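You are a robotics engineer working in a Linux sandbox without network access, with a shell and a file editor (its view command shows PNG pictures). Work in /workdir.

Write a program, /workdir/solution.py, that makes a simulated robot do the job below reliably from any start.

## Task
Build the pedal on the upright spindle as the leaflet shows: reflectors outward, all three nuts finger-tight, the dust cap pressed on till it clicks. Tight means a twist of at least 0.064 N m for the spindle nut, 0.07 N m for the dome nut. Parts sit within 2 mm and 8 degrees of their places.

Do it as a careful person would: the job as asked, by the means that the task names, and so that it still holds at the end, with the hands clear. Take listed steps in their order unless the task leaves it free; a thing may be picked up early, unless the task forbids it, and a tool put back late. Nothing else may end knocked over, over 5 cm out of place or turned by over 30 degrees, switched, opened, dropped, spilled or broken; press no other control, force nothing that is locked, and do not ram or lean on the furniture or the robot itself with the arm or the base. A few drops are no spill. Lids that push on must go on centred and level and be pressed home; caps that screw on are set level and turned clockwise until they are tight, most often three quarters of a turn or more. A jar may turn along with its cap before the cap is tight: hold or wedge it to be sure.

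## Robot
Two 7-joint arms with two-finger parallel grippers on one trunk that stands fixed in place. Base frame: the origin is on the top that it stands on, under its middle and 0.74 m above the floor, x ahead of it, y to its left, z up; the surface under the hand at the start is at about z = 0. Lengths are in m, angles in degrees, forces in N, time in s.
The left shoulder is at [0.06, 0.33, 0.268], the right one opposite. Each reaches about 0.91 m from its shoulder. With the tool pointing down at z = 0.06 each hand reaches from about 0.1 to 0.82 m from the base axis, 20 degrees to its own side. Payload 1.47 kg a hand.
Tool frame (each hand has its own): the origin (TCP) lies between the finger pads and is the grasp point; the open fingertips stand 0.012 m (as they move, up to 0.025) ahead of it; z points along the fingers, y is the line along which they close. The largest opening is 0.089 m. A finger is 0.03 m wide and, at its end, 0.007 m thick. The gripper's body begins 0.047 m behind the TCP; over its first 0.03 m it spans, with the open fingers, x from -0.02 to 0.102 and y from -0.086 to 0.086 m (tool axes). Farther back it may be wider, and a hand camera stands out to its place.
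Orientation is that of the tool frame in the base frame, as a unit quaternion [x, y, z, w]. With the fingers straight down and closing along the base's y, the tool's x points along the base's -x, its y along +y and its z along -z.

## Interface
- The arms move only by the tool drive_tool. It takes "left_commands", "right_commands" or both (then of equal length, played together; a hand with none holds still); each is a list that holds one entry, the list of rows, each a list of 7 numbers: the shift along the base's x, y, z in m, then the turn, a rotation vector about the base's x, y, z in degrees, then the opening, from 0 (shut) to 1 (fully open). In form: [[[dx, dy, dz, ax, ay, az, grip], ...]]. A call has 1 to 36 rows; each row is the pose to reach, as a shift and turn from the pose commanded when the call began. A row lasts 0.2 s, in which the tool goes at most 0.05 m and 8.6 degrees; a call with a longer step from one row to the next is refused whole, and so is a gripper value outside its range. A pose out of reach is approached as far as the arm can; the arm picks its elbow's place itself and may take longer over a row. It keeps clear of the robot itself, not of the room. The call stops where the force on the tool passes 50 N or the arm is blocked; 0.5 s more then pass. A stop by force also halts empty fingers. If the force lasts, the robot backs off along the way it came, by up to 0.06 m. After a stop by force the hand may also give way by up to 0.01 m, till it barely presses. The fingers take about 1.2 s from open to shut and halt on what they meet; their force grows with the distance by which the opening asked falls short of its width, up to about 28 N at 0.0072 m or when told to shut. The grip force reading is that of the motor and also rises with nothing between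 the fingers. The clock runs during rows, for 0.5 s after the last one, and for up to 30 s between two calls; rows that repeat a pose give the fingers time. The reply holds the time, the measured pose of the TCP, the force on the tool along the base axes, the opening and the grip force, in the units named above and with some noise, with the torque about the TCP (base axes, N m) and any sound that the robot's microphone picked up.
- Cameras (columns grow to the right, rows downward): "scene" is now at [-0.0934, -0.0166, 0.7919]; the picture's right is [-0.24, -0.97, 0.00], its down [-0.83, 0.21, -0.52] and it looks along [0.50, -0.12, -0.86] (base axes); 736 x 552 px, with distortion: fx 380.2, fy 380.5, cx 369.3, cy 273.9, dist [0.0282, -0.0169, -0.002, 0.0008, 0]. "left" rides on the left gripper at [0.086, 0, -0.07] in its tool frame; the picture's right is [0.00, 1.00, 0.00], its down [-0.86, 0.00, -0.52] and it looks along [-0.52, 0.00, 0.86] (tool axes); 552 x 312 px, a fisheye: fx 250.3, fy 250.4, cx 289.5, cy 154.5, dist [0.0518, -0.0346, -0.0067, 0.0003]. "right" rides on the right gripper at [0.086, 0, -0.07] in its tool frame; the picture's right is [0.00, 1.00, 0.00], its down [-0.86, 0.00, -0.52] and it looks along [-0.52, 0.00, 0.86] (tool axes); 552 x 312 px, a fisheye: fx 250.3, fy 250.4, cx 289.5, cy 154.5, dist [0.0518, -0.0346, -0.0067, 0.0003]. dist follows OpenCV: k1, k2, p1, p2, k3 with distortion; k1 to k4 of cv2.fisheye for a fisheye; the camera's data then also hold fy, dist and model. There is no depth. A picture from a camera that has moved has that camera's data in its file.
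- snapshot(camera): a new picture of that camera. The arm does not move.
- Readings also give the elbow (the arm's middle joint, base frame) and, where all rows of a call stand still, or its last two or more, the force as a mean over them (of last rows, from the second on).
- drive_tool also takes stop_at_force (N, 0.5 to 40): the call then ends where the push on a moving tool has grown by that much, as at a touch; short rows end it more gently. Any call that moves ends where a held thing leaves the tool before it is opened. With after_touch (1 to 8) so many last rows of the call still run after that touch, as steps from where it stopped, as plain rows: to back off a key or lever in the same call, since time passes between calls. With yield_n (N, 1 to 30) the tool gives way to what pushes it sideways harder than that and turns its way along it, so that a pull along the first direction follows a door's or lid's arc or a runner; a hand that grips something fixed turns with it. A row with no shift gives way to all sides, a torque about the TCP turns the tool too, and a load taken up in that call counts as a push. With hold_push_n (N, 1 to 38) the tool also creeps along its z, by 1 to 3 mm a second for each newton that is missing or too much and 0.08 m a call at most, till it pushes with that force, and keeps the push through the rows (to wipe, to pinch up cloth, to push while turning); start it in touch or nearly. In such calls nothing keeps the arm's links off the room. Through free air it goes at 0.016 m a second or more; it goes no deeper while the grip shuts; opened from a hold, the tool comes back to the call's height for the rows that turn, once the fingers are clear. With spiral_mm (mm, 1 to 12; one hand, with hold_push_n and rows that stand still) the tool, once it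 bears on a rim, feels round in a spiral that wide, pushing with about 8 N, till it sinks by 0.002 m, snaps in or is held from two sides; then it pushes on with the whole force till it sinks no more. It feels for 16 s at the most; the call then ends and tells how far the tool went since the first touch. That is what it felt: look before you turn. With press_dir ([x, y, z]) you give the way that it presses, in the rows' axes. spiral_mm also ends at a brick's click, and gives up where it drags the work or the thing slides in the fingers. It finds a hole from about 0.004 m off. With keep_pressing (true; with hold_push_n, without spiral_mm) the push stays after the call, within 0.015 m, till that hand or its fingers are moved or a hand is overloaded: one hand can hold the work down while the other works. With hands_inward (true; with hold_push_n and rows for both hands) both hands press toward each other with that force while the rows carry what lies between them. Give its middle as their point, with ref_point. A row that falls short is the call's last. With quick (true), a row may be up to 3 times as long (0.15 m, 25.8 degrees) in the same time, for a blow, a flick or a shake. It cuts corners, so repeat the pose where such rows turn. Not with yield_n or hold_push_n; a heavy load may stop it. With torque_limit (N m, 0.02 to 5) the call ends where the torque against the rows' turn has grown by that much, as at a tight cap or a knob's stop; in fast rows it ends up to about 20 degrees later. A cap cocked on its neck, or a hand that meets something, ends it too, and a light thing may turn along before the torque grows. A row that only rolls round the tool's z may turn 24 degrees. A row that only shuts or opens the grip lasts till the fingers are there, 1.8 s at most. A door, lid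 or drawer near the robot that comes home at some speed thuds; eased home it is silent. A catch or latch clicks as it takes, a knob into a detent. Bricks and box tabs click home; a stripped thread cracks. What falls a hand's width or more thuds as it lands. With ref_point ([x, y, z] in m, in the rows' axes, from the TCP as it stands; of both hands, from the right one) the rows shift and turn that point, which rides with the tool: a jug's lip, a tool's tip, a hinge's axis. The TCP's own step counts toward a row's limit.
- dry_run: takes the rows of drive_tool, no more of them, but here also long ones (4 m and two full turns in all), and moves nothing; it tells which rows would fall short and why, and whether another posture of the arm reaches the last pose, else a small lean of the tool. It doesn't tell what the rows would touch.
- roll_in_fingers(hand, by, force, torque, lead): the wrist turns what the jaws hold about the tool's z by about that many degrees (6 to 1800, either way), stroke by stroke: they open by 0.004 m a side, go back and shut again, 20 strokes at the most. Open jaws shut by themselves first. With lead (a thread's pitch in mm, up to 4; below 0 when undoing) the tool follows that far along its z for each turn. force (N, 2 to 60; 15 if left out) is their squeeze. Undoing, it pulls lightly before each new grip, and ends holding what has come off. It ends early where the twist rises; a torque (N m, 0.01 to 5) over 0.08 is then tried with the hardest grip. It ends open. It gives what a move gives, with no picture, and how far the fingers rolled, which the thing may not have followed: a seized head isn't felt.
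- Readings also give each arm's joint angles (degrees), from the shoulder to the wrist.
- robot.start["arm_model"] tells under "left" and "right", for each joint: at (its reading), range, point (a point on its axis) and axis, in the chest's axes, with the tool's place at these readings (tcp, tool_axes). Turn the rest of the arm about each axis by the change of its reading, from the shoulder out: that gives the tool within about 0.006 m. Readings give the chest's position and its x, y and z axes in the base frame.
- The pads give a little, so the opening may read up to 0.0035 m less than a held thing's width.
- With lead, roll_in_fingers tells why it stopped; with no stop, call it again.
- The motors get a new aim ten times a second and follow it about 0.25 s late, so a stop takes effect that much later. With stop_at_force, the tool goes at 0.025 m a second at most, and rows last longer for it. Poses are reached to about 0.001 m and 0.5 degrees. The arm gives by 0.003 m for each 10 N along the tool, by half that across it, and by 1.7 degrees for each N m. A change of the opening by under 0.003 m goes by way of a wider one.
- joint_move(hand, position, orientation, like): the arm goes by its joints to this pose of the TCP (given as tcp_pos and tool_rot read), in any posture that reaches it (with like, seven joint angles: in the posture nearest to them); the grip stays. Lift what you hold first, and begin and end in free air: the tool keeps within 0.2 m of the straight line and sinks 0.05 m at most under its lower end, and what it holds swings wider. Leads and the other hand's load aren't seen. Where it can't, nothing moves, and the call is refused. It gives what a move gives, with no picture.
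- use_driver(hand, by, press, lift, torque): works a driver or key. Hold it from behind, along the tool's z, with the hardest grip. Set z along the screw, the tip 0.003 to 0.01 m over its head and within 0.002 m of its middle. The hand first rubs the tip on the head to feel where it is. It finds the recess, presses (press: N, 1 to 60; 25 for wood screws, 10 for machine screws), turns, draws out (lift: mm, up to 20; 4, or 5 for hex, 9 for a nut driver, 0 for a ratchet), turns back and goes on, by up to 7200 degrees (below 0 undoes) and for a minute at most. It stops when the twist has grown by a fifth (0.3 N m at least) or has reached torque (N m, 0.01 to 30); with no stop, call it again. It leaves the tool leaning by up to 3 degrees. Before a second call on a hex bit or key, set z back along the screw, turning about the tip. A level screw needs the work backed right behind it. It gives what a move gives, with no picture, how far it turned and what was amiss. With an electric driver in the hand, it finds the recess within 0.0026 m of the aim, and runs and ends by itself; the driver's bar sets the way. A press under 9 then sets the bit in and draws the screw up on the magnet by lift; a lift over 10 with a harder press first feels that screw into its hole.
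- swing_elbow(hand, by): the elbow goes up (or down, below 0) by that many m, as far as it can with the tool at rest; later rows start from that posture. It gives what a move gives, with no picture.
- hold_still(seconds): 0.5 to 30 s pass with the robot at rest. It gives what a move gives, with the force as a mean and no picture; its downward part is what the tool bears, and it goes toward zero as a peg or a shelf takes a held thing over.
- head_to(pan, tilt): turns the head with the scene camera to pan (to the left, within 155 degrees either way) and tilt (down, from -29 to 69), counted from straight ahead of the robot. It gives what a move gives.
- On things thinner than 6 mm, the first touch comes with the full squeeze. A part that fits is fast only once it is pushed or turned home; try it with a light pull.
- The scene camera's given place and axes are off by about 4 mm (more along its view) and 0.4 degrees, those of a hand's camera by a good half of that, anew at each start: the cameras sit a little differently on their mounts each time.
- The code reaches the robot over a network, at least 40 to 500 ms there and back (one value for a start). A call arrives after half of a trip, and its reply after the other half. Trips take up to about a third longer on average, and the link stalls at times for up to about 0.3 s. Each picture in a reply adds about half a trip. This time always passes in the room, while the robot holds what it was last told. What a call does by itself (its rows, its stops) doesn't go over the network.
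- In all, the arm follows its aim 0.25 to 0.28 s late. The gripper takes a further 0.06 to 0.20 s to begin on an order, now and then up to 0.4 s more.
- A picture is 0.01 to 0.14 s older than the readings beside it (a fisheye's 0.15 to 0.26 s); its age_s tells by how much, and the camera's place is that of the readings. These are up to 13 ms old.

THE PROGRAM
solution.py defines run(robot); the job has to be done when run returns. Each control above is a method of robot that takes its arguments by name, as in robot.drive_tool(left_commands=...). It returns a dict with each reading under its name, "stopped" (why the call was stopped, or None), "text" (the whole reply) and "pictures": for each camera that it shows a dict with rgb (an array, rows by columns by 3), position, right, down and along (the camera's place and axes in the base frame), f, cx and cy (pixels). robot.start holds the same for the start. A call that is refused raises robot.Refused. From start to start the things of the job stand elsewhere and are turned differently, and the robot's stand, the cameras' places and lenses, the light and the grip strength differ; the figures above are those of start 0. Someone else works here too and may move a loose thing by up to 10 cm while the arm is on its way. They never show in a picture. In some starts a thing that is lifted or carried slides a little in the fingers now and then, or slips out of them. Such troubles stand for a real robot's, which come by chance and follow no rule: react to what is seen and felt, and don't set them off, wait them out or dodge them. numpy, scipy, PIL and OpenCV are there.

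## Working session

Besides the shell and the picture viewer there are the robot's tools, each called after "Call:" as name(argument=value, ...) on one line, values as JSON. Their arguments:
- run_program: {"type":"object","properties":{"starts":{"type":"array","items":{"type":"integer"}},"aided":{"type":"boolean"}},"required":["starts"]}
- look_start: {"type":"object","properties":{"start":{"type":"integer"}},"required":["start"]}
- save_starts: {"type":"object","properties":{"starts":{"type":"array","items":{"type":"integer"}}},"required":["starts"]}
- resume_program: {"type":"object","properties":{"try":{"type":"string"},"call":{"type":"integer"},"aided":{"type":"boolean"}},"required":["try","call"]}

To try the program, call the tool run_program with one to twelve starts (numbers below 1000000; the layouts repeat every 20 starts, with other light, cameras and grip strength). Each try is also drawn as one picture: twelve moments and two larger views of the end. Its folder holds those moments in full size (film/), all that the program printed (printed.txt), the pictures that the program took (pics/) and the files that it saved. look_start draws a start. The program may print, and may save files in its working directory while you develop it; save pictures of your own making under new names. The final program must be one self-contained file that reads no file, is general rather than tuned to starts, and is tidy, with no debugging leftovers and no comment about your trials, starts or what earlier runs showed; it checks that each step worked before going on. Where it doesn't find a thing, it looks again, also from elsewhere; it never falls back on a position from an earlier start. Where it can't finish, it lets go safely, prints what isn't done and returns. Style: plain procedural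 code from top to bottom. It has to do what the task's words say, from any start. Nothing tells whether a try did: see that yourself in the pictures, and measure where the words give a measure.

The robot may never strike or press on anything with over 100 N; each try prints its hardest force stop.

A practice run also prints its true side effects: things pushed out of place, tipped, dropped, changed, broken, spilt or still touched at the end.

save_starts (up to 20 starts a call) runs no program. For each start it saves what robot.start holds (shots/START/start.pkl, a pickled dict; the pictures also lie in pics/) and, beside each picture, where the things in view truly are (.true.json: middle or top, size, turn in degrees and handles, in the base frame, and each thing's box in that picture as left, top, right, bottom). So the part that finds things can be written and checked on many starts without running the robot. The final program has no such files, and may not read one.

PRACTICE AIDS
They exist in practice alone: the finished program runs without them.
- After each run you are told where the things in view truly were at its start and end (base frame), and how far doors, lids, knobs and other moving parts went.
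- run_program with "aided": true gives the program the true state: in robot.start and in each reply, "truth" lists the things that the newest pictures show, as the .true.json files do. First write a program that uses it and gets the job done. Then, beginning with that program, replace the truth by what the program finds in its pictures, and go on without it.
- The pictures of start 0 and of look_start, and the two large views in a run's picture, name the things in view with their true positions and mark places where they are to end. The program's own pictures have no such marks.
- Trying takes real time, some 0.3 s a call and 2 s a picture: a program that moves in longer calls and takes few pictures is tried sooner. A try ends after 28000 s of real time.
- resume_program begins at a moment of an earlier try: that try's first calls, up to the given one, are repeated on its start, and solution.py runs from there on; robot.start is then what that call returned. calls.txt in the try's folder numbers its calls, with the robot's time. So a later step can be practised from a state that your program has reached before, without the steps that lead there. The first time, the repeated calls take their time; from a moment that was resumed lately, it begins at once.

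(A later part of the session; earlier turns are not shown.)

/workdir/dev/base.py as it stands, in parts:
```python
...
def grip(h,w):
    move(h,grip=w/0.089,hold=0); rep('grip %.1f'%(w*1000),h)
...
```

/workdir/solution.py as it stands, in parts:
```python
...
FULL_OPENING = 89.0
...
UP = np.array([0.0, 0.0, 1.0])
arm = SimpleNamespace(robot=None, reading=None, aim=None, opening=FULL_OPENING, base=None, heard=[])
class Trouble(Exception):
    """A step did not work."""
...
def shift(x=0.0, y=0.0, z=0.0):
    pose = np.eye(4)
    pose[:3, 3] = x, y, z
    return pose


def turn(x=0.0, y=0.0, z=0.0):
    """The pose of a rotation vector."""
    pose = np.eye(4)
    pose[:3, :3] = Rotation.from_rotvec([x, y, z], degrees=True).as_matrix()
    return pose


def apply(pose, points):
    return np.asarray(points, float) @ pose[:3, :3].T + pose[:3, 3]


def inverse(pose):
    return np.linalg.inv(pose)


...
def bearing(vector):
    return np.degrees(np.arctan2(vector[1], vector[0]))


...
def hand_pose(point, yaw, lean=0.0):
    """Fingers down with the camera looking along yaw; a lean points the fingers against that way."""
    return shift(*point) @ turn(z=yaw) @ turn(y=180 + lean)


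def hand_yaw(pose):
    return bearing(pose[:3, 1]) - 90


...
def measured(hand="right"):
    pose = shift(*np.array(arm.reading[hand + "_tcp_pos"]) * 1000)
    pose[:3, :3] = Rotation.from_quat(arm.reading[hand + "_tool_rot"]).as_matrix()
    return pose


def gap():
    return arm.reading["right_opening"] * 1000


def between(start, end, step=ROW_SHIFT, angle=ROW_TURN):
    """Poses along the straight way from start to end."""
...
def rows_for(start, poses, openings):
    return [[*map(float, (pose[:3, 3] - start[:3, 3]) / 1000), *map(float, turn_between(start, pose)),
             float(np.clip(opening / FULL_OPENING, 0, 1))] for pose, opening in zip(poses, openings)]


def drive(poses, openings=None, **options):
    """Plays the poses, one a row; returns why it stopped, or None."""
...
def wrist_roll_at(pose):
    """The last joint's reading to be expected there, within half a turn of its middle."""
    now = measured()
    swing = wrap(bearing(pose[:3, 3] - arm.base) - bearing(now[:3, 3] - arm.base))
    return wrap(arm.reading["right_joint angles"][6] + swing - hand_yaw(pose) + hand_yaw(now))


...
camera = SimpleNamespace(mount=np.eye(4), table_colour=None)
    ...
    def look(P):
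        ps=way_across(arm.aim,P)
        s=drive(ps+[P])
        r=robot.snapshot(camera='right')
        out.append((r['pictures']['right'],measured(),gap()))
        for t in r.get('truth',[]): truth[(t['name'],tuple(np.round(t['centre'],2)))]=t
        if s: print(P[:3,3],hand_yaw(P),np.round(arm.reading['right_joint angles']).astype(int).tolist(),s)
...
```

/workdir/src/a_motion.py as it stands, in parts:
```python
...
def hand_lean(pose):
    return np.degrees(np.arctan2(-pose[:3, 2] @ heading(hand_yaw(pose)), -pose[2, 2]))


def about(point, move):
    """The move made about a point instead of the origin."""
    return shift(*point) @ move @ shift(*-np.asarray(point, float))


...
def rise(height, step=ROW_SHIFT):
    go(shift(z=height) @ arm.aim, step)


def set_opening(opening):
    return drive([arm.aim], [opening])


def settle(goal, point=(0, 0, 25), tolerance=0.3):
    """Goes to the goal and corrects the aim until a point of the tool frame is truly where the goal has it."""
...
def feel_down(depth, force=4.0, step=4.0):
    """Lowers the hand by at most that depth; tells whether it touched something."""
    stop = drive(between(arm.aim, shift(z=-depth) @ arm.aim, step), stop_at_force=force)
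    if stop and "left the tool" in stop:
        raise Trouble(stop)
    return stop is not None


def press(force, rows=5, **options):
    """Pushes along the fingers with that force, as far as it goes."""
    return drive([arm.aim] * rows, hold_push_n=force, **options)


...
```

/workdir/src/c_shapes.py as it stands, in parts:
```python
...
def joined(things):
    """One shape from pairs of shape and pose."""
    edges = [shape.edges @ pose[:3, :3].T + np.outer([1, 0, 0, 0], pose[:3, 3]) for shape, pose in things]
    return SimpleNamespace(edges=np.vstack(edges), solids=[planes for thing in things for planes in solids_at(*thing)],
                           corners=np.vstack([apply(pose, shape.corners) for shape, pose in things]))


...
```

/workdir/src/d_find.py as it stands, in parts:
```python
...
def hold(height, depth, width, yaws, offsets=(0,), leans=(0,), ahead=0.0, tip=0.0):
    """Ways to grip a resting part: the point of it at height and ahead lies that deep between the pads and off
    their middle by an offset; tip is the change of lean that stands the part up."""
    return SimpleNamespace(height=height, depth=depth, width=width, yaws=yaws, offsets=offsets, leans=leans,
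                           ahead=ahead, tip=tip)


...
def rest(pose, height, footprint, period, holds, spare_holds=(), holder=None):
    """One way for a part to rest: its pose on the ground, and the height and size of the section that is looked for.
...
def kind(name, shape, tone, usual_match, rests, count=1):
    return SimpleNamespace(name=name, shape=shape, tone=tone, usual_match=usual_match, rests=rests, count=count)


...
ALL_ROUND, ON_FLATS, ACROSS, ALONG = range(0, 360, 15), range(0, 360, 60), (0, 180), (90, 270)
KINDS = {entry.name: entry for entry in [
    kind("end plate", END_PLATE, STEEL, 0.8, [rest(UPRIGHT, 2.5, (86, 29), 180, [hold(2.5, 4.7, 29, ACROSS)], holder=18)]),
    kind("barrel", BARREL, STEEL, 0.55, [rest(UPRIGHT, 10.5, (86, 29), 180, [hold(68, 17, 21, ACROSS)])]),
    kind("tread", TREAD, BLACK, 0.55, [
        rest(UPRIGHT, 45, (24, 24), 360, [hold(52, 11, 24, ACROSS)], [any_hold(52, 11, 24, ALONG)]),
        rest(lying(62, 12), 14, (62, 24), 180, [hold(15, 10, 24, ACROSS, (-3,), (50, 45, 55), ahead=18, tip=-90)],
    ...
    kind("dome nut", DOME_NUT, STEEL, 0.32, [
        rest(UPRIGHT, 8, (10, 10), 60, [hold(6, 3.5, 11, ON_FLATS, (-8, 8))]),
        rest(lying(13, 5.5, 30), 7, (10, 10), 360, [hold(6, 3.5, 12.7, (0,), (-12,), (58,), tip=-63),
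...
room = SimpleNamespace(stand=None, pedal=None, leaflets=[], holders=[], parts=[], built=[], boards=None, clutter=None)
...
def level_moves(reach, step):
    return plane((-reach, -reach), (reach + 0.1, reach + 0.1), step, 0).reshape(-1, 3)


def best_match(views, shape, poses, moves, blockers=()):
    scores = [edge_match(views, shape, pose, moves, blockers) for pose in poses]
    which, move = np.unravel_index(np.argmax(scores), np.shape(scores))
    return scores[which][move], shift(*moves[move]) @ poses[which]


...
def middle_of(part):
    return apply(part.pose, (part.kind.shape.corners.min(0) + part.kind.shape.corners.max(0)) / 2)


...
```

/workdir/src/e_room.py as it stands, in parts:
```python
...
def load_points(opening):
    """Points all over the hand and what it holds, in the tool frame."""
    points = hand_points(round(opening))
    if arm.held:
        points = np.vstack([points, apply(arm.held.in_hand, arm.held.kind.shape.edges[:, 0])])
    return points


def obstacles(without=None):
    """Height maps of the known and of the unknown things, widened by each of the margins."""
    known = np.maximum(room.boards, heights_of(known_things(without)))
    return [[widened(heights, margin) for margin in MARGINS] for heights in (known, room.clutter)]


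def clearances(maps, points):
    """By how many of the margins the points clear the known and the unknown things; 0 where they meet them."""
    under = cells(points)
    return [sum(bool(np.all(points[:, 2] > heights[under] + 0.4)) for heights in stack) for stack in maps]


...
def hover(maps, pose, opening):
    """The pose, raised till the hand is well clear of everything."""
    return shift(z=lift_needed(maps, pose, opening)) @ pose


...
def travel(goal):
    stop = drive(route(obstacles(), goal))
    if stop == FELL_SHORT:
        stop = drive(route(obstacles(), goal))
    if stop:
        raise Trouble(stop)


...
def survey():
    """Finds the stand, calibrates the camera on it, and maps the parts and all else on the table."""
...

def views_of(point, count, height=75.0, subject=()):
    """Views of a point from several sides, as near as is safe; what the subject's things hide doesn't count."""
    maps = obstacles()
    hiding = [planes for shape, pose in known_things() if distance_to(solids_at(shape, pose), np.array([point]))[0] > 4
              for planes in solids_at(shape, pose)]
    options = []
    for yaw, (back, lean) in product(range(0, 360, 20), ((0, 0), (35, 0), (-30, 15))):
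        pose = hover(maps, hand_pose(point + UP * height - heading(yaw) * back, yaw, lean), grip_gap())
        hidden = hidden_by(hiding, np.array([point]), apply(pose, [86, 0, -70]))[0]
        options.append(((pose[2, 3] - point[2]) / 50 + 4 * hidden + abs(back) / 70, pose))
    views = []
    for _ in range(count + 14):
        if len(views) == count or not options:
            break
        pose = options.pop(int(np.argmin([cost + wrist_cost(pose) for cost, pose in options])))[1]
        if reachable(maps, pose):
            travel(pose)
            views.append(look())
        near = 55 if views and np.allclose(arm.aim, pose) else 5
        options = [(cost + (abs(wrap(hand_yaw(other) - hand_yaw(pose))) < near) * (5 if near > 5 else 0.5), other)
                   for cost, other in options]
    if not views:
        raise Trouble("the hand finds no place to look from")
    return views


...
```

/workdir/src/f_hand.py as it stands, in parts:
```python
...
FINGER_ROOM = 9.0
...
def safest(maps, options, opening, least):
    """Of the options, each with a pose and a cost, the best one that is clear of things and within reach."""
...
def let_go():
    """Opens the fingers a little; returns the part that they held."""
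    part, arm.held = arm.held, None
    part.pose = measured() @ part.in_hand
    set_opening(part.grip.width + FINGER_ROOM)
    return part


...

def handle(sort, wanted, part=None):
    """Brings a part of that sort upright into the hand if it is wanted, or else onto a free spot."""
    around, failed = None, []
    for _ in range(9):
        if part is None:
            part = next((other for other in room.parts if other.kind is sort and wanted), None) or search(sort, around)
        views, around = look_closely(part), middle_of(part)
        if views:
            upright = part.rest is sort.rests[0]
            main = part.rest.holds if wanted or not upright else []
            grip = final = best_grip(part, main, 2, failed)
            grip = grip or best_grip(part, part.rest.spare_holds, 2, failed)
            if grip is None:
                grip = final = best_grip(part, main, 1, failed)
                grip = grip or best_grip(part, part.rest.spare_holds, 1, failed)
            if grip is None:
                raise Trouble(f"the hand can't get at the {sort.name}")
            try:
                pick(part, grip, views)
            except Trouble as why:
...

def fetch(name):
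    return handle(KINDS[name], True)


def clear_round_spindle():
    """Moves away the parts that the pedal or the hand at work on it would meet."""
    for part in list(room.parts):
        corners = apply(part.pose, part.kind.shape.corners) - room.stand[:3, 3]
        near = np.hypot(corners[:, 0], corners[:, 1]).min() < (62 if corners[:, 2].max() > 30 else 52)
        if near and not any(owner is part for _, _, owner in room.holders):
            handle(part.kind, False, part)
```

```bash
cd /workdir; cat /tmp/o0 /tmp/o1 | sort -n | tail -4; cat > src/g_build.py <<'E'


# ---------------------------------------------------------------- the pedal

TUBE_TOP, ROD_TOP, TREAD_LENGTH, SLOT_MIDDLE = 119.5, 117.5, 62.0, 8.45
SEAT_HEIGHTS = {"large bearing": 36.0, "barrel": 36.0, "small bearing": 115.5, "washer": 120.5, "spindle nut": 122.5,
                "tread": 46.5, "reflector": 46.5, "end plate": 108.5, "dome nut": 111.0, "dust cap": 116.0}
SEAT_RADII = {"tread": ROD_RADIUS, "dome nut": ROD_RADIUS, "reflector": ROD_RADIUS + SLOT_MIDDLE}


def seat_of(name, side=0):
    """Where a part belongs in the pedal's frame, whose x runs along the flange."""
    return turn(z=180 * side) @ shift(SEAT_RADII.get(name, 0.0), 0, SEAT_HEIGHTS[name])


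def foot_of_held():
    return (measured() @ arm.held.in_hand)[:3, 3]


def see_pedal(views):
    """Measures how the barrel has turned on the spindle and how it leans in its play."""
    shape = joined([(part.kind.shape, part.seat) for part in room.built if part.kind.shape is not LARGE_BEARING])
    upright = shift(*room.stand[:3, 3])
    yaw = bearing(room.pedal[:3, 0])
    for turns in (np.arange(-6, 7, 2), np.arange(-90, 90, 3)):
        match, pose = best_match(views, shape, [upright @ turn(z=yaw + more) for more in turns], level_moves(1, 1))
        if match > 0.3:
            break
    room.pedal = fit(views, shape, lambda x, y, *lean: shift(x, y) @ about(upright[:3, 3] + 40 * UP, turn(*lean)) @ pose,
                     [0.3, 0.3, 0.5, 0.5, 5], (3, 2, 1.5, 1.2))


def carry_over(place, yaws, height):
    """Brings the held part over a place, its foot at that height and turned there by the handiest of the yaws."""
    level = shift(*place[:2, 3], height) @ turn(z=bearing(place[:3, 0]))
    options = [SimpleNamespace(pose=level @ turn(z=yaw) @ inverse(arm.held.in_hand), yaw=yaw, cost=0) for yaw in yaws]
    best = safest(obstacles(), options, lambda option: gap(), 1)
    if best is None:
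        raise Trouble(f"the hand can't bring the {arm.held.kind.name} to its place")
    travel(best.pose)
    return best.yaw


def aim_held(point, yaw):
    """Sets the held part upright with its foot at the point."""
    settle(shift(*point) @ turn(z=yaw) @ inverse(arm.held.in_hand), arm.held.in_hand[:3, 3])


def slide_down(end, spiral=2.0, force=8.0):
    """Lowers the held part till its foot is at end; where it bears on a rim, it feels round for the way."""
    for _ in range(3):
        if foot_of_held()[2] > end + 1.5 and feel_down(foot_of_held()[2] - end) and foot_of_held()[2] > end + 1.5:
            press(force, spiral_mm=spiral)
    if foot_of_held()[2] > end + 1.5:
        raise Trouble(f"the {arm.held.kind.name} does not slide on")


def leave_on(seat):
    """Lets go of the held part, which should now be at its seat, and lifts the hand clear."""
    part = let_go()
    part.seat = seat
    room.built.append(part)
    go(hover(obstacles(), arm.aim, arm.opening), 15)
    return part


def check_seated(part):
    place = room.pedal @ part.seat
    top = apply(place, part.kind.shape.corners)[:, 2].max()
    views = views_of(np.array([*place[:2, 3], top]), 2, 55)
    if len(room.built) > 1:
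        see_pedal(views)


def thread_on_spindle(name, yaws, end):
    """Fetches a part and slides it down the spindle till its foot is at end."""
    fetch(name)
    place = room.stand @ turn(z=90)
    yaw = bearing(place[:3, 0]) + carry_over(place, yaws, SPINDLE_TOP + 14)
    look()
    aim_held([*place[:2, 3], SPINDLE_TOP + 2.5], yaw)
    look()
    slide_down(end)
    return yaw


def fit_large_bearing():
    thread_on_spindle("large bearing", ALL_ROUND, 68)
    check_seated(leave_on(seat_of("large bearing")))


def fit_barrel():
    room.pedal = shift(*room.stand[:3, 3]) @ turn(z=thread_on_spindle("barrel", ACROSS, SEAT_HEIGHTS["barrel"]))
    check_seated(leave_on(seat_of("barrel")))


def fit_small_bearing():
    thread_on_spindle("small bearing", ALL_ROUND, TUBE_TOP - 1.5)
    check_seated(leave_on(seat_of("small bearing")))


def fit_washer():
    thread_on_spindle("washer", ALL_ROUND, 123)
    check_seated(leave_on(seat_of("washer")))


def fit_spindle_nut():
    thread_on_spindle("spindle nut", ALL_ROUND, SPINDLE_TOP - 1)
    for _ in range(5):
        arm.reading = arm.robot.roll_in_fingers(hand="right", by=1800, lead=1.25, force=15, torque=0.12)
        arm.aim, arm.opening = measured(), gap()
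        if arm.reading["stopped"]:
            break
    check_seated(leave_on(seat_of("spindle nut")))


def bring_to_pedal(seat, yaws, entry):
    """Brings the held part to just over its seat's entry height; returns its turn on the seat."""
    see_pedal(views_of(apply(room.pedal @ seat, [0, 0, entry - seat[2, 3]]), 1, 60))
    yaw = carry_over(room.pedal @ seat, yaws, SPINDLE_TOP + 14)
    see_pedal([look()])
    place = room.pedal @ seat
    aim_held(apply(place, [0, 0, entry + 2.5 - seat[2, 3]]), bearing(place[:3, 0]) + yaw)
    look()
    return yaw


def fit_tread(side):
    fetch("tread")
    seat = seat_of("tread", side)
    bring_to_pedal(seat, [0], ROD_TOP)
    slide_down(seat[2, 3])
    check_seated(leave_on(seat))


def fit_end_plate():
    fetch("end plate")
    seat = seat_of("end plate")
    bring_to_pedal(seat, ACROSS, SPINDLE_TOP)
    slide_down(seat[2, 3])
    check_seated(leave_on(seat))


def fit_dome_nut(side):
    seat = seat_of("dome nut", side)
    place = room.pedal @ seat
    outward = bearing(place[:3, 0])
    middle, offset = min([(outward, 8), (outward + 180, -8)],
                         key=lambda way: abs(wrist_roll_at(hand_pose(place[:3, 3], way[0]))))
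    part = fetch("dome nut", offset)
    start = middle + 60 - outward - hand_yaw(inverse(part.in_hand))
    bring_to_pedal(seat, [start], ROD_TOP)
    feel_down(5, 2.5, 1)
    axis = apply(measured(), part.grip.point)
    for stroke in range(34):
        sweep = [about(axis, turn(z=-angle)) @ arm.aim for angle in np.arange(8, 121, 8)]
        stop = drive(sweep, torque_limit=0.12, **({"hold_push_n": 2} if stroke < 1 else {}))
        if stop:
            break
        set_opening(16)
        axis[2] = max(axis[2] - 0.27, seat[2, 3] + 5.5)
        poses = [hand_pose(axis, middle + angle) @ shift(*-part.grip.point) for angle in np.arange(-52, 61, 8)]
        drive(poses)
        set_opening(7)
    check_seated(leave_on(seat))


def fit_dust_cap():
    fetch("dust cap")
    seat = seat_of("dust cap")
    across = -hand_yaw(inverse(arm.held.in_hand))
    bring_to_pedal(seat, [across, across + 180], SPINDLE_TOP)
    feel_down(18)
    part = leave_on(seat)
    set_opening(0)
    feel_down(25)
    press(30, 10)
    rise(20)
    set_opening(40)
    check_seated(part)


STEPS = [("the large bearing", fit_large_bearing, ()), ("the barrel", fit_barrel, ()),
         ("the small bearing", fit_small_bearing, ()), ("the washer", fit_washer, ()),
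         ("the spindle nut", fit_spindle_nut, ()), ("the first tread", fit_tread, (0,)),
         ("the second tread", fit_tread, (1,)), ("the end plate", fit_end_plate, ()),
         ("the first dome nut", fit_dome_nut, (0,)), ("the second dome nut", fit_dome_nut, (1,)),
         ("the dust cap", fit_dust_cap, ())]


def park_left_hand():
    start = measured("left")
    poses = between(start, hand_pose([250, 450, 350], 30))
    arm.reading = arm.robot.drive_tool(left_commands=[rows_for(start, poses, [FULL_OPENING] * len(poses))])


def run(robot):
    arm.robot, arm.reading, arm.level, arm.held = robot, robot.start, 0.0, None
    arm.aim, arm.opening = measured(), FULL_OPENING
    arm.base = np.array(robot.start["arm_model"]["right"]["point"][0]) * 1000
    park_left_hand()
    survey()
    clear_round_spindle()
    for name, step, values in STEPS:
        try:
            step(*values)
        except Trouble as why:
            print(f"Not done: {name}: {why}.")
            return
E
python3 - <<'E'
s=open('/workdir/src/f_hand.py').read()
s=s.replace("def handle(sort, wanted, part=None):","def handle(sort, wanted, part=None, offset=0):")
s=s.replace("""            main = part.rest.holds if wanted or not upright else []
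""","""            main = part.rest.holds if wanted or not upright else []
            main = [SimpleNamespace(**{**vars(way), "offsets": (offset,)}) for way in main] if upright else main
""")
s=s.replace("""def fetch(name):
    return handle(KINDS[name], True)""","""def fetch(name, offset=0):
    return handle(KINDS[name], True, offset=offset)""")
open('/workdir/src/f_hand.py','w').write(s)
s=open('/workdir/src/d_find.py').read()
s=s.replace("hold(6, 3.5, 11, ON_FLATS, (-8, 8))","hold(6, 3.5, 11, ON_FLATS)")
open('/workdir/src/d_find.py','w').write(s)
s=open('/workdir/src/e_room.py').read()
s=s.replace("def views_of(point, count, height=75.0, subject=()):","def views_of(point, count, height):").replace("as near as is safe; what the subject's things hide doesn't count.","with the hand at least that height over it.")
open('/workdir/src/e_room.py','w').write(s)
E
cat > dev/log.py <<'E'


# ======================================================== DEV LOGGING
import pickle, time, copy, traceback, os
np.set_printoptions(linewidth=220, suppress=True, precision=1)
D = SimpleNamespace(stack=[], n=0, truth=[], t0=time.time())
TN={'end plate':'pedal end plate','barrel':'pedal barrel','tread':'rubber tread','reflector':'amber reflector','washer':'brass washer'}
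def P(*a): print('%6.1f'%arm.reading['time_s'], ' '*len(D.stack), *a, flush=True)
def tru(name, near):
    c=[t for t in D.truth if t['name']==TN.get(name,name)]
    if not c: return 'no truth'
    t=min(c,key=lambda t:np.linalg.norm(np.array(t['centre'])*1000-near))
    return 'true-bel %s yaw %s tilt %s'%(np.round(np.array(t['centre'])*1000-near,1),t['yaw'],t['tilt'])
def mid(shape,pose): return apply(pose,(shape.corners.min(0)+shape.corners.max(0))/2)
def heldinfo():
    h=arm.held
    if not h: return ''
    p=measured()@h.in_hand
    return 'foot %s %s'%(p[:3,3],tru(h.kind.name,mid(h.kind.shape,p)))
class Spy:
    def __init__(s,r): s.r=r; s.start=r.start; s.Refused=r.Refused
    def __getattr__(s,n):
        def f(**k):
            r=getattr(s.r,n)(**k)
            if r.get('truth'): D.truth=r['truth']
            if n=='snapshot': D.pic=r['pictures']['right']
            elif n=='dry_run':
                if 'right hand would fall short' in r: P('   dry:',r['right hand would fall short'][:130])
            else:
                extra={a:b for a,b in r.items() if not a.startswith(('left','right','chest','head','text','time','truth','pict','stopped'))}
                opts={a:b for a,b in k.items() if not a.endswith('commands') and a!='hand'}
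                if r['stopped'] or extra or 'hold_push_n' in k or n!='drive_tool' or getattr(D,'verbose',0):
                    old=arm.reading; arm.reading=r
                    P('  >',n if n!='drive_tool' else '',opts,(r['stopped'] or '')[:60],extra or '','z %.1f'%measured()[2,3],'F',r['right_ft_force'],'T',r['right_wrist_torque'],'gap %.1f'%gap(),heldinfo())
                    arm.reading=old
            return r
        return f
def plain(p): return dict(kind=p.kind.name,rest=int(p.rest is not p.kind.rests[0]),**{k:getattr(p,k) for k in('pose','seat','in_hand','gap') if hasattr(p,k)},point=p.grip.point if hasattr(p,'grip') else None)
def wrapf(name,after=None,show=True):
    f=globals()[name]
    def g(*a,**k):
        if show: P(name,*[x for x in a if isinstance(x,(str,int,float))])
        D.stack.append(name)
        try: r=f(*a,**k)
        except Trouble as e: P('TROUBLE',e) if not getattr(e,'said',0) else 0; e.said=1; raise
        finally: D.stack.pop()
        if after: after(r,*a,**k)
        return r
    globals()[name]=g
def after_look(v):
    os.makedirs('v',exist_ok=True)
    pickle.dump(dict(pic=D.pic,tool=v.tool,gap=v.opening,stack=list(D.stack),mount=camera.mount,level=arm.level,table=camera.table_colour,truth=D.truth,time=arm.reading['time_s'],
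        held=plain(arm.held) if arm.held else None,parts=[plain(p) for p in room.parts],built=[plain(p) for p in room.built],stand=room.stand,pedal=room.pedal,leaflets=room.leaflets),open('view%03d.pkl'%D.n,'wb'))
    if arm.held: P(' view',D.n,heldinfo())
    D.n+=1
wrapf('look',after_look,False)
def after_survey(r):
    P('mount',camera.mount[:3,3],'level %.2f'%arm.level,'stand',room.stand[:3,3],'leaflets',len(room.leaflets),'real %d'%(time.time()-D.t0))
    for p in room.parts: P('   ',p.kind.name,middle_of(p),'%.2f'%p.match,'L' if p.rest is not p.kind.rests[0] else '')
    pickle.dump((room.boards,room.clutter),open('maps.pkl','wb'))
wrapf('survey',after_survey)
wrapf('look_closely',lambda r,p:P(' close',p.kind.name,'views',D.n-3,'NOT THERE' if not r else '',middle_of(p),'yaw %.0f'%bearing(p.pose[:3,0]),'L' if p.rest is not p.kind.rests[0] else '','match %.2f'%p.match,tru(p.kind.name,middle_of(p))),False)
wrapf('best_grip',lambda g,*a:P(' grip',None if g is None else 'yaw %.0f lean %.0f point %s roll %.0f clear %s'%(hand_yaw(g.pose),hand_lean(g.pose),g.point,wrist_roll_at(g.pose),clearances(obstacles(a[0]),apply(g.pose,load_points(g.width+FINGER_ROOM))))),False)
wrapf('pick',lambda r,*a:P(' picked gap %.1f'%gap(),heldinfo()),False)
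wrapf('see_pedal',lambda r,v:P(' pedal view',D.n-1,'yaw %.1f'%bearing(room.pedal[:3,0]),'top off',apply(room.pedal,[0,0,119])[:2]-room.stand[:2,3],tru('barrel',apply(room.pedal,[0,0,77.7]))),False)
wrapf('check_seated',lambda r,p:P(' seated view',D.n-2,p.kind.name,r,tru(p.kind.name,mid(p.kind.shape,room.pedal@p.seat))),False)
wrapf('aim_held',lambda r,p,y:P(' aimed miss',foot_of_held()-p,heldinfo()),False)
wrapf('slide_down',lambda r,*a,**k:P(' slid',heldinfo()),False)
for n in ('search','put_down'): wrapf(n)
for n in [n for n in globals() if n.startswith('fit_')]: wrapf(n)
STEPS=[(a,globals()[f.__name__],c) for a,f,c in STEPS]
_run=run
def run(robot):
    try: _run(Spy(robot))
    except Exception: traceback.print_exc(); print(traceback.format_exc())
    P('END real %d'%(time.time()-D.t0))
E
cat > dev/mk.sh <<'E'
#!/bin/bash
# mk.sh [extra files...]  -> solution.py
cd /workdir; cat src/*.py "$@" > solution.py; python3 -c "import solution" && wc -l solution.py; rm -rf __pycache__
E
chmod +x dev/mk.sh; dev/mk.sh dev/log.py
```

```text
16 13  end 1.0 bar 1.0 tre 1.0 tre 1.0 dus 1.1 ref 0.9 ref 0.9 sma 1.0 lar 0.9 was 0.9 spi 1.0 y-29 dom 1.1 dom 0.6 y21 43 6
17 13  end 1.1 bar 1.1 tre 1.2 tre 1.1 dus 1.1 ref 1.1 ref 1.2 sma 1.0 lar 1.2 was 1.0 spi 1.0 y28 dom 1.1 dom 1.0 40 5
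18 13  end 1.1 bar 1.1 tre 1.1 tre 1.0 dus 1.1 ref 1.1 ref 1.0 sma 1.1 lar 1.1 was 1.0 spi 1.0 y29 dom 1.0 dom 0.9 41 5
19 13  end 1.0 bar 1.1 tre 1.0 tre 1.0 dus 1.1 ref 1.1 ref 1.2 sma 1.0 lar 1.0 was 1.1 spi 1.0 y-29 dom 1.5 dom 0.8 33 4
1551 solution.py
```

Call:
run_program(starts=[0,4], aided=true)

```text
start 0: the program ran to its end; ended at 602 s after 374 calls; force stops 0; side effects: pedal barrel is still touched; picture: runs/017_start0/film.png
truly, at the start (base frame, m): large bearing middle [0.286, 0.059, 0.025], turned -90.0 degrees; pedal barrel middle [0.42, 0.025, 0.052], turned -90.0 degrees; small bearing middle [0.286, -0.009, 0.025], turned -90.0 degrees; brass washer middle [0.346, 0.059, 0.023], turned -90.0 degrees; pedal end plate middle [0.295, -0.258, 0.019], turned -87.0 degrees; rubber tread middle [0.486, -0.225, 0.031], turned -55.0 degrees; amber reflector middle [0.35, -0.287, 0.041], turned 3.0 degrees; rubber tread middle [0.453, -0.128, 0.031], turned 159.0 degrees; amber reflector middle [0.347, -0.223, 0.041], turned 3.0 degrees; spindle nut middle [0.346, -0.009, 0.025], turned -90.0 degrees; dust cap middle [0.24, -0.089, 0.01], turned 60.0 degrees; dome nut middle [0.362, -0.359, 0.007], turned 98.0 degrees; dome nut middle [0.501, -0.139, 0.007], turned -40.0 degrees; spoke guard middle [0.451, 0.16, 0.077], turned -90.0 degrees; shiny twenty-eight-tooth sprocket middle [0.403, 0.16, 0.065], turned -90.0 degrees; shiny sixteen-tooth sprocket middle [0.354, 0.16, 0.041], turned -90.0 degrees
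truly, at the end (base frame, m): large bearing middle [0.348, -0.13, 0.039], turned -136.0 degrees; pedal barrel middle [0.348, -0.13, 0.078], turned -102.0 degrees; small bearing middle [0.348, -0.129, 0.119], turned -88.0 degrees; brass washer middle [0.348, -0.13, 0.122], turned -106.0 degrees; pedal end plate middle [0.295, -0.258, 0.019], turned -87.0 degrees; rubber tread middle [0.505, -0.264, 0.012], turned 26.0 degrees; amber reflector middle [0.35, -0.287, 0.041], turned 3.0 degrees; rubber tread middle [0.48, -0.205, 0.031], turned -114.0 degrees; amber reflector middle [0.347, -0.223, 0.041], turned 3.0 degrees; spindle nut middle [0.348, -0.13, 0.126], turned -104.0 degrees; dust cap middle [0.24, -0.089, 0.01], turned 60.0 degrees; dome nut middle [0.362, -0.359, 0.007], turned 98.0 degrees; dome nut middle [0.501, -0.139, 0.007], turned -40.0 degrees; peg board middle [0.358, 0.025, 0.019], turned -90.0 degrees; peg board middle [0.327, -0.256, 0.012], turned -87.0 degrees; shiny twenty-eight-tooth sprocket middle [0.403, 0.16, 0.065], turned -90.0 degrees
 109.4] true-bel [  96.8 -103.9 -109.4] yaw -114.0 tilt 180
 534.2      >  {} stopped in row 1 (right hand): the held thing left the tool;  z 175.8 F [0.4, -0.2, 0.3] T [-0.01, -0.01, -0.03] gap 0.0 foot [ 383.7 -101.   109.4] true-bel [  96.5 -104.  -109.4] yaw -114.0 tilt 180
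 534.2    view 65 foot [ 383.7 -101.   109.4] true-bel [  96.5 -104.  -109.4] yaw -114.0 tilt 180
 534.2    pedal view 65 yaw 89.6 top off [-0.2 -0. ] true-bel [-0.8 -0.   0.3] yaw -90.0 tilt 0
 538.9    view 66 foot [ 349.2 -101.4  145.1] true-bel [ 131.  -103.5 -145.1] yaw -114.0 tilt 180
 538.9    pedal view 66 yaw 89.7 top off [-0.2  0.2] true-bel [-0.9 -0.3  0.3] yaw -90.0 tilt 0
 544.3    aimed miss [-0.1  0.   0.2] foot [ 348.8 -100.8  120.3] true-bel [ 131.1 -104.3 -120.3] yaw -114.0 tilt 180
 545.1    view 67 foot [ 348.6 -101.3  120.3] true-bel [ 131.3 -103.8 -120.3] yaw -114.0 tilt 180
 548.6      >  {'stop_at_force': 4.0} stopped in row 14 (right hand): the force on the tool change  z 141.7 F [-0.2, 0.8, 0.3] T [0.01, -0.01, 0.0] gap 0.0 foot [ 348.7 -101.1   75.3] true-bel [ 131.2 -104.   -75.3] yaw -114.0 tilt 180
 565.6      >  {'hold_push_n': 8.0, 'spiral_mm': 2.0}  {'the right tool went since the first touch': [0.0024, 0.0019, -0.0004]} z 140.9 F [-0.6, -1.3, 7.0] T [-0.01, 0.03, -0.01] gap 0.0 foot [351.5 -98.9  74.5] true-bel [ 128.3 -106.2  -74.5] yaw -114.0 tilt 180
 566.5      >  {'stop_at_force': 4.0} stopped in row 2 (right hand): the force on the tool changed  z 141.3 F [-0.2, 0.6, 0.9] T [0.02, 0.0, -0.01] gap 0.0 foot [351.6 -98.9  74.9] true-bel [ 128.4 -106.2  -74.9] yaw -114.0 tilt 180
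 583.7      >  {'hold_push_n': 8.0, 'spiral_mm': 2.0}  {'the right tool went since the first touch': [0.0008, 0.0017, -0.0002]} z 140.9 F [-0.9, -1.7, 7.4] T [-0.07, 0.02, -0.01] gap 0.0 foot [353.  -97.   74.5] true-bel [ 126.9 -108.1  -74.5] yaw -114.0 tilt 180
 584.7      >  {'stop_at_force': 4.0} stopped in row 2 (right hand): the force on the tool changed  z 141.4 F [0.2, 1.0, 1.5] T [0.03, -0.01, 0.01] gap 0.0 foot [353.5 -96.7  75. ] true-bel [ 126.5 -108.6  -75. ] yaw -114.0 tilt 180
 601.9      >  {'hold_push_n': 8.0, 'spiral_mm': 2.0}  {'the right tool went since the first touch': [0.0027, 0.0015, -0.0002]} z 140.9 F [-1.0, -1.4, 9.8] T [-0.11, 0.04, -0.04] gap 0.0 foot [355.5 -94.3  74.5] true-bel [ 124.3 -110.9  -74.5] yaw -114.0 tilt 180
 601.9    TROUBLE the tread does not slide on
Not done: the first tread: the tread does not slide on.
 601.9  END real 591

start 4: the program ran to its end; ended at 435 s after 338 calls; force stops 0; side effects: none; picture: runs/017_start4/film.png
truly, at the start (base frame, m): large bearing middle [0.286, 0.009, 0.025], turned -90.0 degrees; pedal barrel middle [0.421, -0.196, 0.042], turned -92.0 degrees; small bearing middle [0.286, -0.059, 0.025], turned -90.0 degrees; brass washer middle [0.346, 0.009, 0.023], turned -90.0 degrees; pedal end plate middle [0.228, -0.341, 0.019], turned -86.0 degrees; rubber tread middle [0.471, -0.416, 0.031], turned 33.0 degrees; amber reflector middle [0.284, -0.369, 0.041], turned 4.0 degrees; rubber tread middle [0.252, -0.18, 0.031], turned -49.0 degrees; amber reflector middle [0.28, -0.305, 0.041], turned 4.0 degrees; spindle nut middle [0.346, -0.059, 0.025], turned -90.0 degrees; dust cap middle [0.173, -0.103, 0.01], turned 151.0 degrees; dome nut middle [0.319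, -0.123, 0.007], turned 27.0 degrees; dome nut middle [0.185, -0.175, 0.007], turned 55.0 degrees; peg board middle [0.26, -0.339, 0.012], turned -86.0 degrees; shiny twenty-eight-tooth sprocket middle [0.403, 0.11, 0.065], turned -90.0 degrees; spoke guard middle [0.451, 0.11, 0.077], turned -90.0 degrees
truly, at the end (base frame, m): large bearing middle [0.348, -0.18, 0.039], turned -100.0 degrees; pedal barrel middle [0.348, -0.181, 0.078], turned -90.0 degrees; small bearing middle [0.348, -0.18, 0.118], turned -101.0 degrees; brass washer middle [0.365, 0.045, 0.008], turned -90.0 degrees; pedal end plate middle [0.228, -0.341, 0.019], turned -86.0 degrees; rubber tread middle [0.471, -0.416, 0.031], turned 33.0 degrees; amber reflector middle [0.284, -0.369, 0.041], turned 4.0 degrees; rubber tread middle [0.252, -0.18, 0.031], turned -49.0 degrees; amber reflector middle [0.28, -0.305, 0.041], turned 4.0 degrees; spindle nut middle [0.347, -0.059, 0.025], turned -90.0 degrees; dust cap middle [0.173, -0.103, 0.01], turned 151.0 degrees; dome nut middle [0.319, -0.123, 0.007], turned 27.0 degrees; dome nut middle [0.185, -0.175, 0.007], turned 55.0 degrees; peg board middle [0.359, -0.025, 0.019], turned -90.0 degrees; peg board middle [0.26, -0.339, 0.012], turned -86.0 degrees; leaflet middle [0.596, -0.171, 0.133], turned -92.0 degrees
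t 7
 347.9     pedal view 53 yaw 89.8 top off [ 0.  -1.1] true-bel [-1.  -0.   0.3] yaw -90.0 tilt 0
 347.9    seated view 52 small bearing None true-bel [-1.  1.  0.] yaw -101.0 tilt 0
 347.9  fit_washer
 359.8    close washer views 54  [347.1   8.8  22.9] yaw 13  match 1.42 true-bel [-1.1  0.2  0.1] yaw -90.0 tilt 0
 359.8    grip yaw -62 lean -0 point [ 0.   0.  21.7] roll -77 clear [6, 6]
 375.6    picked gap 14.9 foot [347.    8.5  40.8] true-bel [-0.   0.5  0.3] yaw -90.0 tilt 0
 379.3    view 58 foot [ 349.8 -179.3  145.2] true-bel [ 0.2  0.3 -0.1] yaw -119.0 tilt 0
 384.4    aimed miss [0.2 0.2 0.2] foot [ 349.1 -179.7  133.7] true-bel [-0.1  0.7  0.4] yaw -119.0 tilt 0
 385.2    view 59 foot [ 349.1 -179.7  133.7] true-bel [-0.1  0.7  0.4] yaw -119.0 tilt 0
 386.5      >  {'stop_at_force': 4.0} stopped in row 3 (right hand): the force on the tool changed  z 153.3 F [0.6, -0.2, -0.1] T [0.01, 0.01, 0.05] gap 14.9 foot [ 349.  -179.7  130.1] true-bel [-0.   0.7  1. ] yaw -118.0 tilt 4
 398.8      >  {'hold_push_n': 8.0, 'spiral_mm': 2.0} stopped in row 5 (right hand): it sank and bears again, or i {'the right tool went since the first touch': [-0.001, 0.0, -0.003]} z 148.7 F [-0.5, -0.9, 1.3] T [0.09, -0.03, -0.05] gap 7.7 foot [ 348.2 -179.6  125.5] true-bel [  16.8  224.6 -118.4] yaw -90.0 tilt 90
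 399.9      >  {'stop_at_force': 4.0} stopped in row 1 (right hand): the force on the tool changed  z 148.7 F [0.5, 0.2, -0.7] T [0.07, -0.02, -0.04] gap 7.7 foot [ 348.2 -179.6  125.5] true-bel [  16.8  224.6 -118.4] yaw -90.0 tilt 90
 416.8      >  {'hold_push_n': 8.0, 'spiral_mm': 2.0} stopped in row 5 (right hand): it sank and bears again, or i {'the right tool went since the first touch': [0.0002, 0.0, -0.0004]} z 148.3 F [0.1, -0.8, 0.1] T [-0.05, 0.01, 0.06] gap 7.7 foot [ 348.2 -179.2  125.1] true-bel [  16.8  224.2 -118. ] yaw -90.0 tilt 90
 417.8      >  {'stop_at_force': 4.0} stopped in row 1 (right hand): the force on the tool changed  z 148.3 F [1.0, -0.1, -0.1] T [-0.05, -0.04, 0.08] gap 7.7 foot [ 348.2 -179.2  125.1] true-bel [  16.7  224.2 -118. ] yaw -90.0 tilt 90
 434.8      >  {'hold_push_n': 8.0, 'spiral_mm': 2.0}  {'the right tool went since the first touch': [0.0, 0.0002, -0.0005]} z 147.8 F [-5.6, 7.4, 7.3] T [0.05, 0.07, 0.02] gap 7.7 foot [ 348.1 -178.8  124.6] true-bel [  16.9  223.8 -117.5] yaw -90.0 tilt 90
 434.8    TROUBLE the washer does not slide on
Not done: the washer: the washer does not slide on.
 434.8  END real 424
```

```bash
cd /workdir; head -90 runs/017_start0/printed.txt | cut -c1-230 | sed 's/stopped in row//; s/(right hand): //; s/the force on the tool change.//'
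```

```text
   3.2  survey
  95.1  mount [-3.  -1.9 -2.6] level 0.26 stand [ 348.9 -130.1    0. ] leaflets 3 real 163
  95.1      end plate [ 295.7 -258.    19.2] 1.05 
  95.1      barrel [420.8  24.9  51.7] 1.12 
  95.1      tread [ 453.7 -128.2   31. ] 0.97 
  95.1      tread [ 487.1 -225.5   31. ] 1.05 
  95.1      dust cap [240.3 -88.7   9.8] 1.09 
  95.1      reflector [ 348.1 -223.2   40.5] 1.10 
  95.1      reflector [ 351.3 -287.6   40.5] 0.98 
  95.1      small bearing [286.8  -9.   24.5] 1.19 
  95.1      large bearing [286.7  58.7  25. ] 0.90 
  95.1      washer [346.9  59.   22.9] 1.01 
  95.1      spindle nut [346.8  -9.   25.3] 0.98 
  95.1      dome nut [ 363.1 -359.8    6.5] 0.96 
  95.1      dome nut [ 503.5 -138.4    5.5] 0.65 L
  95.1  fit_large_bearing
 136.5    close large bearing views 21  [286.6  58.9  25. ] yaw -0  match 1.74 true-bel [-0.6  0.1  0. ] yaw -90.0 tilt 0
 136.5    grip yaw -105 lean -0 point [ 0.   0.  19.4] roll -25 clear [6, 6]
 147.3    picked gap 21.8 foot [286.4  59.9  39.4] true-bel [-0.5  0.1 -0.4] yaw -90.0 tilt 0
 150.9    view 25 foot [ 349.6 -130.5  147.2] true-bel [ 0.3  0.5 -0.2] yaw -120.0 tilt 0
 154.3    aimed miss [-0.3 -0.1 -0.5] foot [ 348.6 -130.2  133. ] true-bel [0.4 0.2 0. ] yaw -120.0 tilt 0
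 155.1    view 26 foot [ 348.6 -130.2  132.9] true-bel [0.4 0.2 0.1] yaw -120.0 tilt 0
 159.4    slid foot [ 348.8 -130.    68.3] true-bel [ 0.2 -0.  -0.3] yaw -120.0 tilt 0
 168.6    seated view 27 large bearing None true-bel [-0.9  0.1  0. ] yaw -124.0 tilt 0
 168.6  fit_barrel
 181.0    close barrel views 29  [421.1  25.   51.7] yaw 90  match 1.18 true-bel [-1.1  0.   0.3] yaw -90.0 tilt 0
 181.0    grip yaw -270 lean -0 point [0.  0.  7.9] roll 111 clear [6, 6]
 202.2    picked gap 20.7 foot [421.1  24.9  22.6] true-bel [ 0.   0.1 -0.3] yaw -90.0 tilt 0
 205.6    view 33 foot [ 348.6 -128.5  143.6] true-bel [ 0.4  0.5 -0.3] yaw -90.0 tilt 0
 207.4    aimed miss [-0.2 -0.2 -0. ] foot [ 348.7 -130.3  133.5] true-bel [ 0.3  0.3 -0.2] yaw -90.0 tilt 0
 208.2    view 34 foot [ 348.6 -130.4  133.4] true-bel [ 0.3  0.4 -0.1] yaw -90.0 tilt 0
 214.0    slid foot [ 348.2 -129.9   37. ] true-bel [-0.  -0.2  0.3] yaw -90.0 tilt 0
 222.7     pedal view 36 yaw 89.9 top off [-0.  -0.1] true-bel [-0.8  0.1  0.3] yaw -90.0 tilt 0
 222.7    seated view 35 barrel None true-bel [-0.8  0.1  0.3] yaw -90.0 tilt 0
 222.7  fit_small_bearing
 233.9    close small bearing views 37  [286.7  -9.4  24.5] yaw 11  match 0.98 true-bel [-0.7  0.4  0.5] yaw -90.0 tilt 0
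 233.9    grip yaw 41 lean -0 point [ 0.   0.  21.5] roll 148 clear [6, 6]
 244.9    picked gap 16.1 foot [286.9 -10.5  40.1] true-bel [ 0.1 -0.5  0.4] yaw -90.0 tilt 0
 248.3    view 41 foot [ 347.8 -130.6  145.5] true-bel [ 0.2 -0.4 -0. ] yaw -102.0 tilt 0
 254.2    aimed miss [-0.4  0.3  0.2] foot [ 348.5 -129.7  133.7] true-bel [-0.5 -0.3 -0.2] yaw -102.0 tilt 0
 255.0    view 42 foot [ 348.5 -129.7  133.7] true-bel [-0.5 -0.3 -0.2] yaw -102.0 tilt 0
 256.9      >  {'stop_at_force': 4.0}  4   z 144.7 F [-0.2, 0.6, 0.0] T [-0.01, -0.02, 0.02] gap 16.1 foot [ 348.7 -130.   118.4] true-bel [-0.7 -0.   0.1] yaw -102.0 tilt 0
 256.9    slid foot [ 348.7 -130.   118.4] true-bel [-0.7 -0.   0.1] yaw -102.0 tilt 0
 265.8     pedal view 44 yaw 89.6 top off [-0.2 -0. ] true-bel [-0.7  0.1  0.3] yaw -90.0 tilt 0
 265.8    seated view 43 small bearing None true-bel [-0.6  0.1  0. ] yaw -100.0 tilt 0
 265.8  fit_washer
 279.1    close washer views 45  [346.8  58.3  22.9] yaw -13  match 1.33 true-bel [-0.8  0.7  0.1] yaw -90.0 tilt 0
 279.1    grip yaw -193 lean -0 point [ 0.   0.  21.7] roll 45 clear [6, 6]
 294.6    picked gap 15.1 foot [346.4  58.5  41.4] true-bel [-0.4  0.5  0.7] yaw -90.0 tilt 0
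 298.3    view 49 foot [ 348.2 -130.8  146.3] true-bel [-0.2  0.8 -0.2] yaw -108.0 tilt 0
 302.5    aimed miss [ 0.1  0.1 -0.1] foot [ 349.  -130.   133.4] true-bel [-0.   0.  -0.3] yaw -108.0 tilt 0
 303.3    view 50 foot [ 349.  -129.9  133.3] true-bel [-1.  -0.2 -0.2] yaw -108.0 tilt 0
 304.7      >  {'stop_at_force': 4.0}  3   z 152.7 F [0.4, -0.5, -1.1] T [0.0, 0.01, -0.01] gap 15.1 foot [ 349.3 -129.9  129.7] true-bel [-0.3 -0.1  0.4] yaw -108.0 tilt 0
 312.1      >  {'hold_push_n': 8.0, 'spiral_mm': 2.0}  5 it sank and bears again, or i {'the right tool went since the first touch': [-0.0015, -0.0007, 0.0]} z 145.0 F [0.1, 0.3, 0.3] T [0.01, 0.02, 0.0
 312.1    slid foot [ 348.4 -130.1  122. ] true-bel [-0.3  0.1  0.1] yaw -108.0 tilt 2
 320.3     pedal view 52 yaw 89.8 top off [-0.2  0.2] true-bel [-0.7 -0.3  0.3] yaw -90.0 tilt 0
 320.3    seated view 51 washer None true-bel [-0.7 -0.2  0.6] yaw -109.0 tilt 0
 320.3  fit_spindle_nut
 331.3    close spindle nut views 53  [346.9  -9.5  25.3] yaw -3  match 1.20 true-bel [-0.9  0.5 -0.3] yaw -90.0 tilt 0
 331.3    grip yaw -3 lean -0 point [ 0.  0. 20.] roll -137 clear [6, 6]
 346.4    picked gap 13.4 foot [346.9 -10.8  38.7] true-bel [-0.9 -0.2  0. ] yaw -92.0 tilt 0
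 349.7    view 57 foot [ 349.1 -130.6  144.6] true-bel [-1.1  0.6  0.1] yaw -104.0 tilt 0
 355.4    aimed miss [-0.5 -0.1  0.1] foot [ 348.3 -130.2  133.6] true-bel [-1.3  0.2  0.1] yaw -104.0 tilt 0
 356.2    view 58 foot [ 348.3 -130.2  133.6] true-bel [-1.3  0.2  0.1] yaw -104.0 tilt 0
 357.5      >  {'stop_at_force': 4.0}  1   z 156.1 F [-1.3, 0.4, 0.2] T [-0.01, 0.02, 0.03] gap 13.4 foot [ 349.1 -130.1  130.6] true-bel [-1.1  0.1  0.1] yaw -104.0 tilt 0
 357.5    slid foot [ 349.1 -130.1  130.6] true-bel [-1.1  0.1  0.1] yaw -104.0 tilt 0
 420.0     > roll_in_fingers {'by': 1800, 'lead': 1.25, 'force': 15, 'torque': 0.12}  {'fingers rolled': 1190.0, 'strokes': 7} z 150.9 F [-0.5, 0.4, -0.5] T [0.0, -0.03, 0.03] gap 21.3 foot [ 348.1 -129.7  125.4] true-bel [-0.1 -0
 479.4     > roll_in_fingers {'by': 1800, 'lead': 1.25, 'force': 15, 'torque': 0.12}  {'fingers rolled': 940.0, 'strokes': 6} z 147.3 F [0.1, 0.4, 0.3] T [0.03, -0.01, -0.02] gap 21.3 foot [ 348.5 -129.8  121.8] true-bel [-0.6 -0.
 499.6     > roll_in_fingers {'by': 1800, 'lead': 1.25, 'force': 15, 'torque': 0.12} the twist at the wrist rose to the torque asked for {'fingers rolled': 21.0, 'strokes': 2} z 146.9 F [0.0, 0.6, -0.9] T [-0.01, 0.05, 0.0] gap 21
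 507.5     pedal view 60 yaw 89.8 top off [-0.1 -0. ] true-bel [-0.7  0.1  0.3] yaw -90.0 tilt 0
 507.5    seated view 59 spindle nut None true-bel [-0.8  0.1  0.3] yaw -104.0 tilt 0
 507.5  fit_tread 0
 518.2    close tread views 61  [ 453.3 -128.2   31. ] yaw 159  match 1.18 true-bel [-0.3  0.2 -0. ] yaw 159.0 tilt 0
 518.2    grip yaw -201 lean -0 point [ 0.   0.  13.8] roll 53 clear [6, 6]
 531.0    picked gap 24.0 foot [ 454.2 -128.3   12.3] true-bel [-1.2  0.2  0.7] yaw 159.0 tilt 0
 533.3     >  {}  {'heard': 'thud'} z 175.8 F [0.1, -0.9, 0.5] T [-0.01, -0.02, -0.01] gap 5.6 foot [ 383.4 -101.1  109.4] true-bel [  96.8 -103.9 -109.4] yaw -114.0 tilt 180
 534.2      >  {}  1 the held thing left the tool;  z 175.8 F [0.4, -0.2, 0.3] T [-0.01, -0.01, -0.03] gap 0.0 foot [ 383.7 -101.   109.4] true-bel [  96.5 -104.  -109.4] yaw -114.0 tilt 180
 534.2    view 65 foot [ 383.7 -101.   109.4] true-bel [  96.5 -104.  -109.4] yaw -114.0 tilt 180
 534.2    pedal view 65 yaw 89.6 top off [-0.2 -0. ] true-bel [-0.8 -0.   0.3] yaw -90.0 tilt 0
 538.9    view 66 foot [ 349.2 -101.4  145.1] true-bel [ 131.  -103.5 -145.1] yaw -114.0 tilt 180
 538.9    pedal view 66 yaw 89.7 top off [-0.2  0.2] true-bel [-0.9 -0.3  0.3] yaw -90.0 tilt 0
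 544.3    aimed miss [-0.1  0.   0.2] foot [ 348.8 -100.8  120.3] true-bel [ 131.1 -104.3 -120.3] yaw -114.0 tilt 180
 545.1    view 67 foot [ 348.6 -101.3  120.3] true-bel [ 131.3 -103.8 -120.3] yaw -114.0 tilt 180
 548.6      >  {'stop_at_force': 4.0}  14  z 141.7 F [-0.2, 0.8, 0.3] T [0.01, -0.01, 0.0] gap 0.0 foot [ 348.7 -101.1   75.3] true-bel [ 131.2 -104.   -75.3] yaw -114.0 til
 565.6      >  {'hold_push_n': 8.0, 'spiral_mm': 2.0}  {'the right tool went since the first touch': [0.0024, 0.0019, -0.0004]} z 140.9 F [-0.6, -1.3, 7.0] T [-0.01, 0.03, -0.01] gap 0.0 foot [351.5 -98.9  74.5] true-bel [ 128.3 -
 566.5      >  {'stop_at_force': 4.0}  2   z 141.3 F [-0.2, 0.6, 0.9] T [0.02, 0.0, -0.01] gap 0.0 foot [351.6 -98.9  74.9] true-bel [ 128.4 -106.2  -74.9] yaw -114.0 tilt 1
 583.7      >  {'hold_push_n': 8.0, 'spiral_mm': 2.0}  {'the right tool went since the first touch': [0.0008, 0.0017, -0.0002]} z 140.9 F [-0.9, -1.7, 7.4] T [-0.07, 0.02, -0.01] gap 0.0 foot [353.  -97.   74.5] true-bel [ 126.9 -
 584.7      >  {'stop_at_force': 4.0}  2   z 141.4 F [0.2, 1.0, 1.5] T [0.03, -0.01, 0.01] gap 0.0 foot [353.5 -96.7  75. ] true-bel [ 126.5 -108.6  -75. ] yaw -114.0 tilt 1
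 601.9      >  {'hold_push_n': 8.0, 'spiral_mm': 2.0}  {'the right tool went since the first touch': [0.0027, 0.0015, -0.0002]} z 140.9 F [-1.0, -1.4, 9.8] T [-0.11, 0.04, -0.04] gap 0.0 foot [355.5 -94.3  74.5] true-bel [ 124.3 -
 601.9    TROUBLE the tread does not slide on
```

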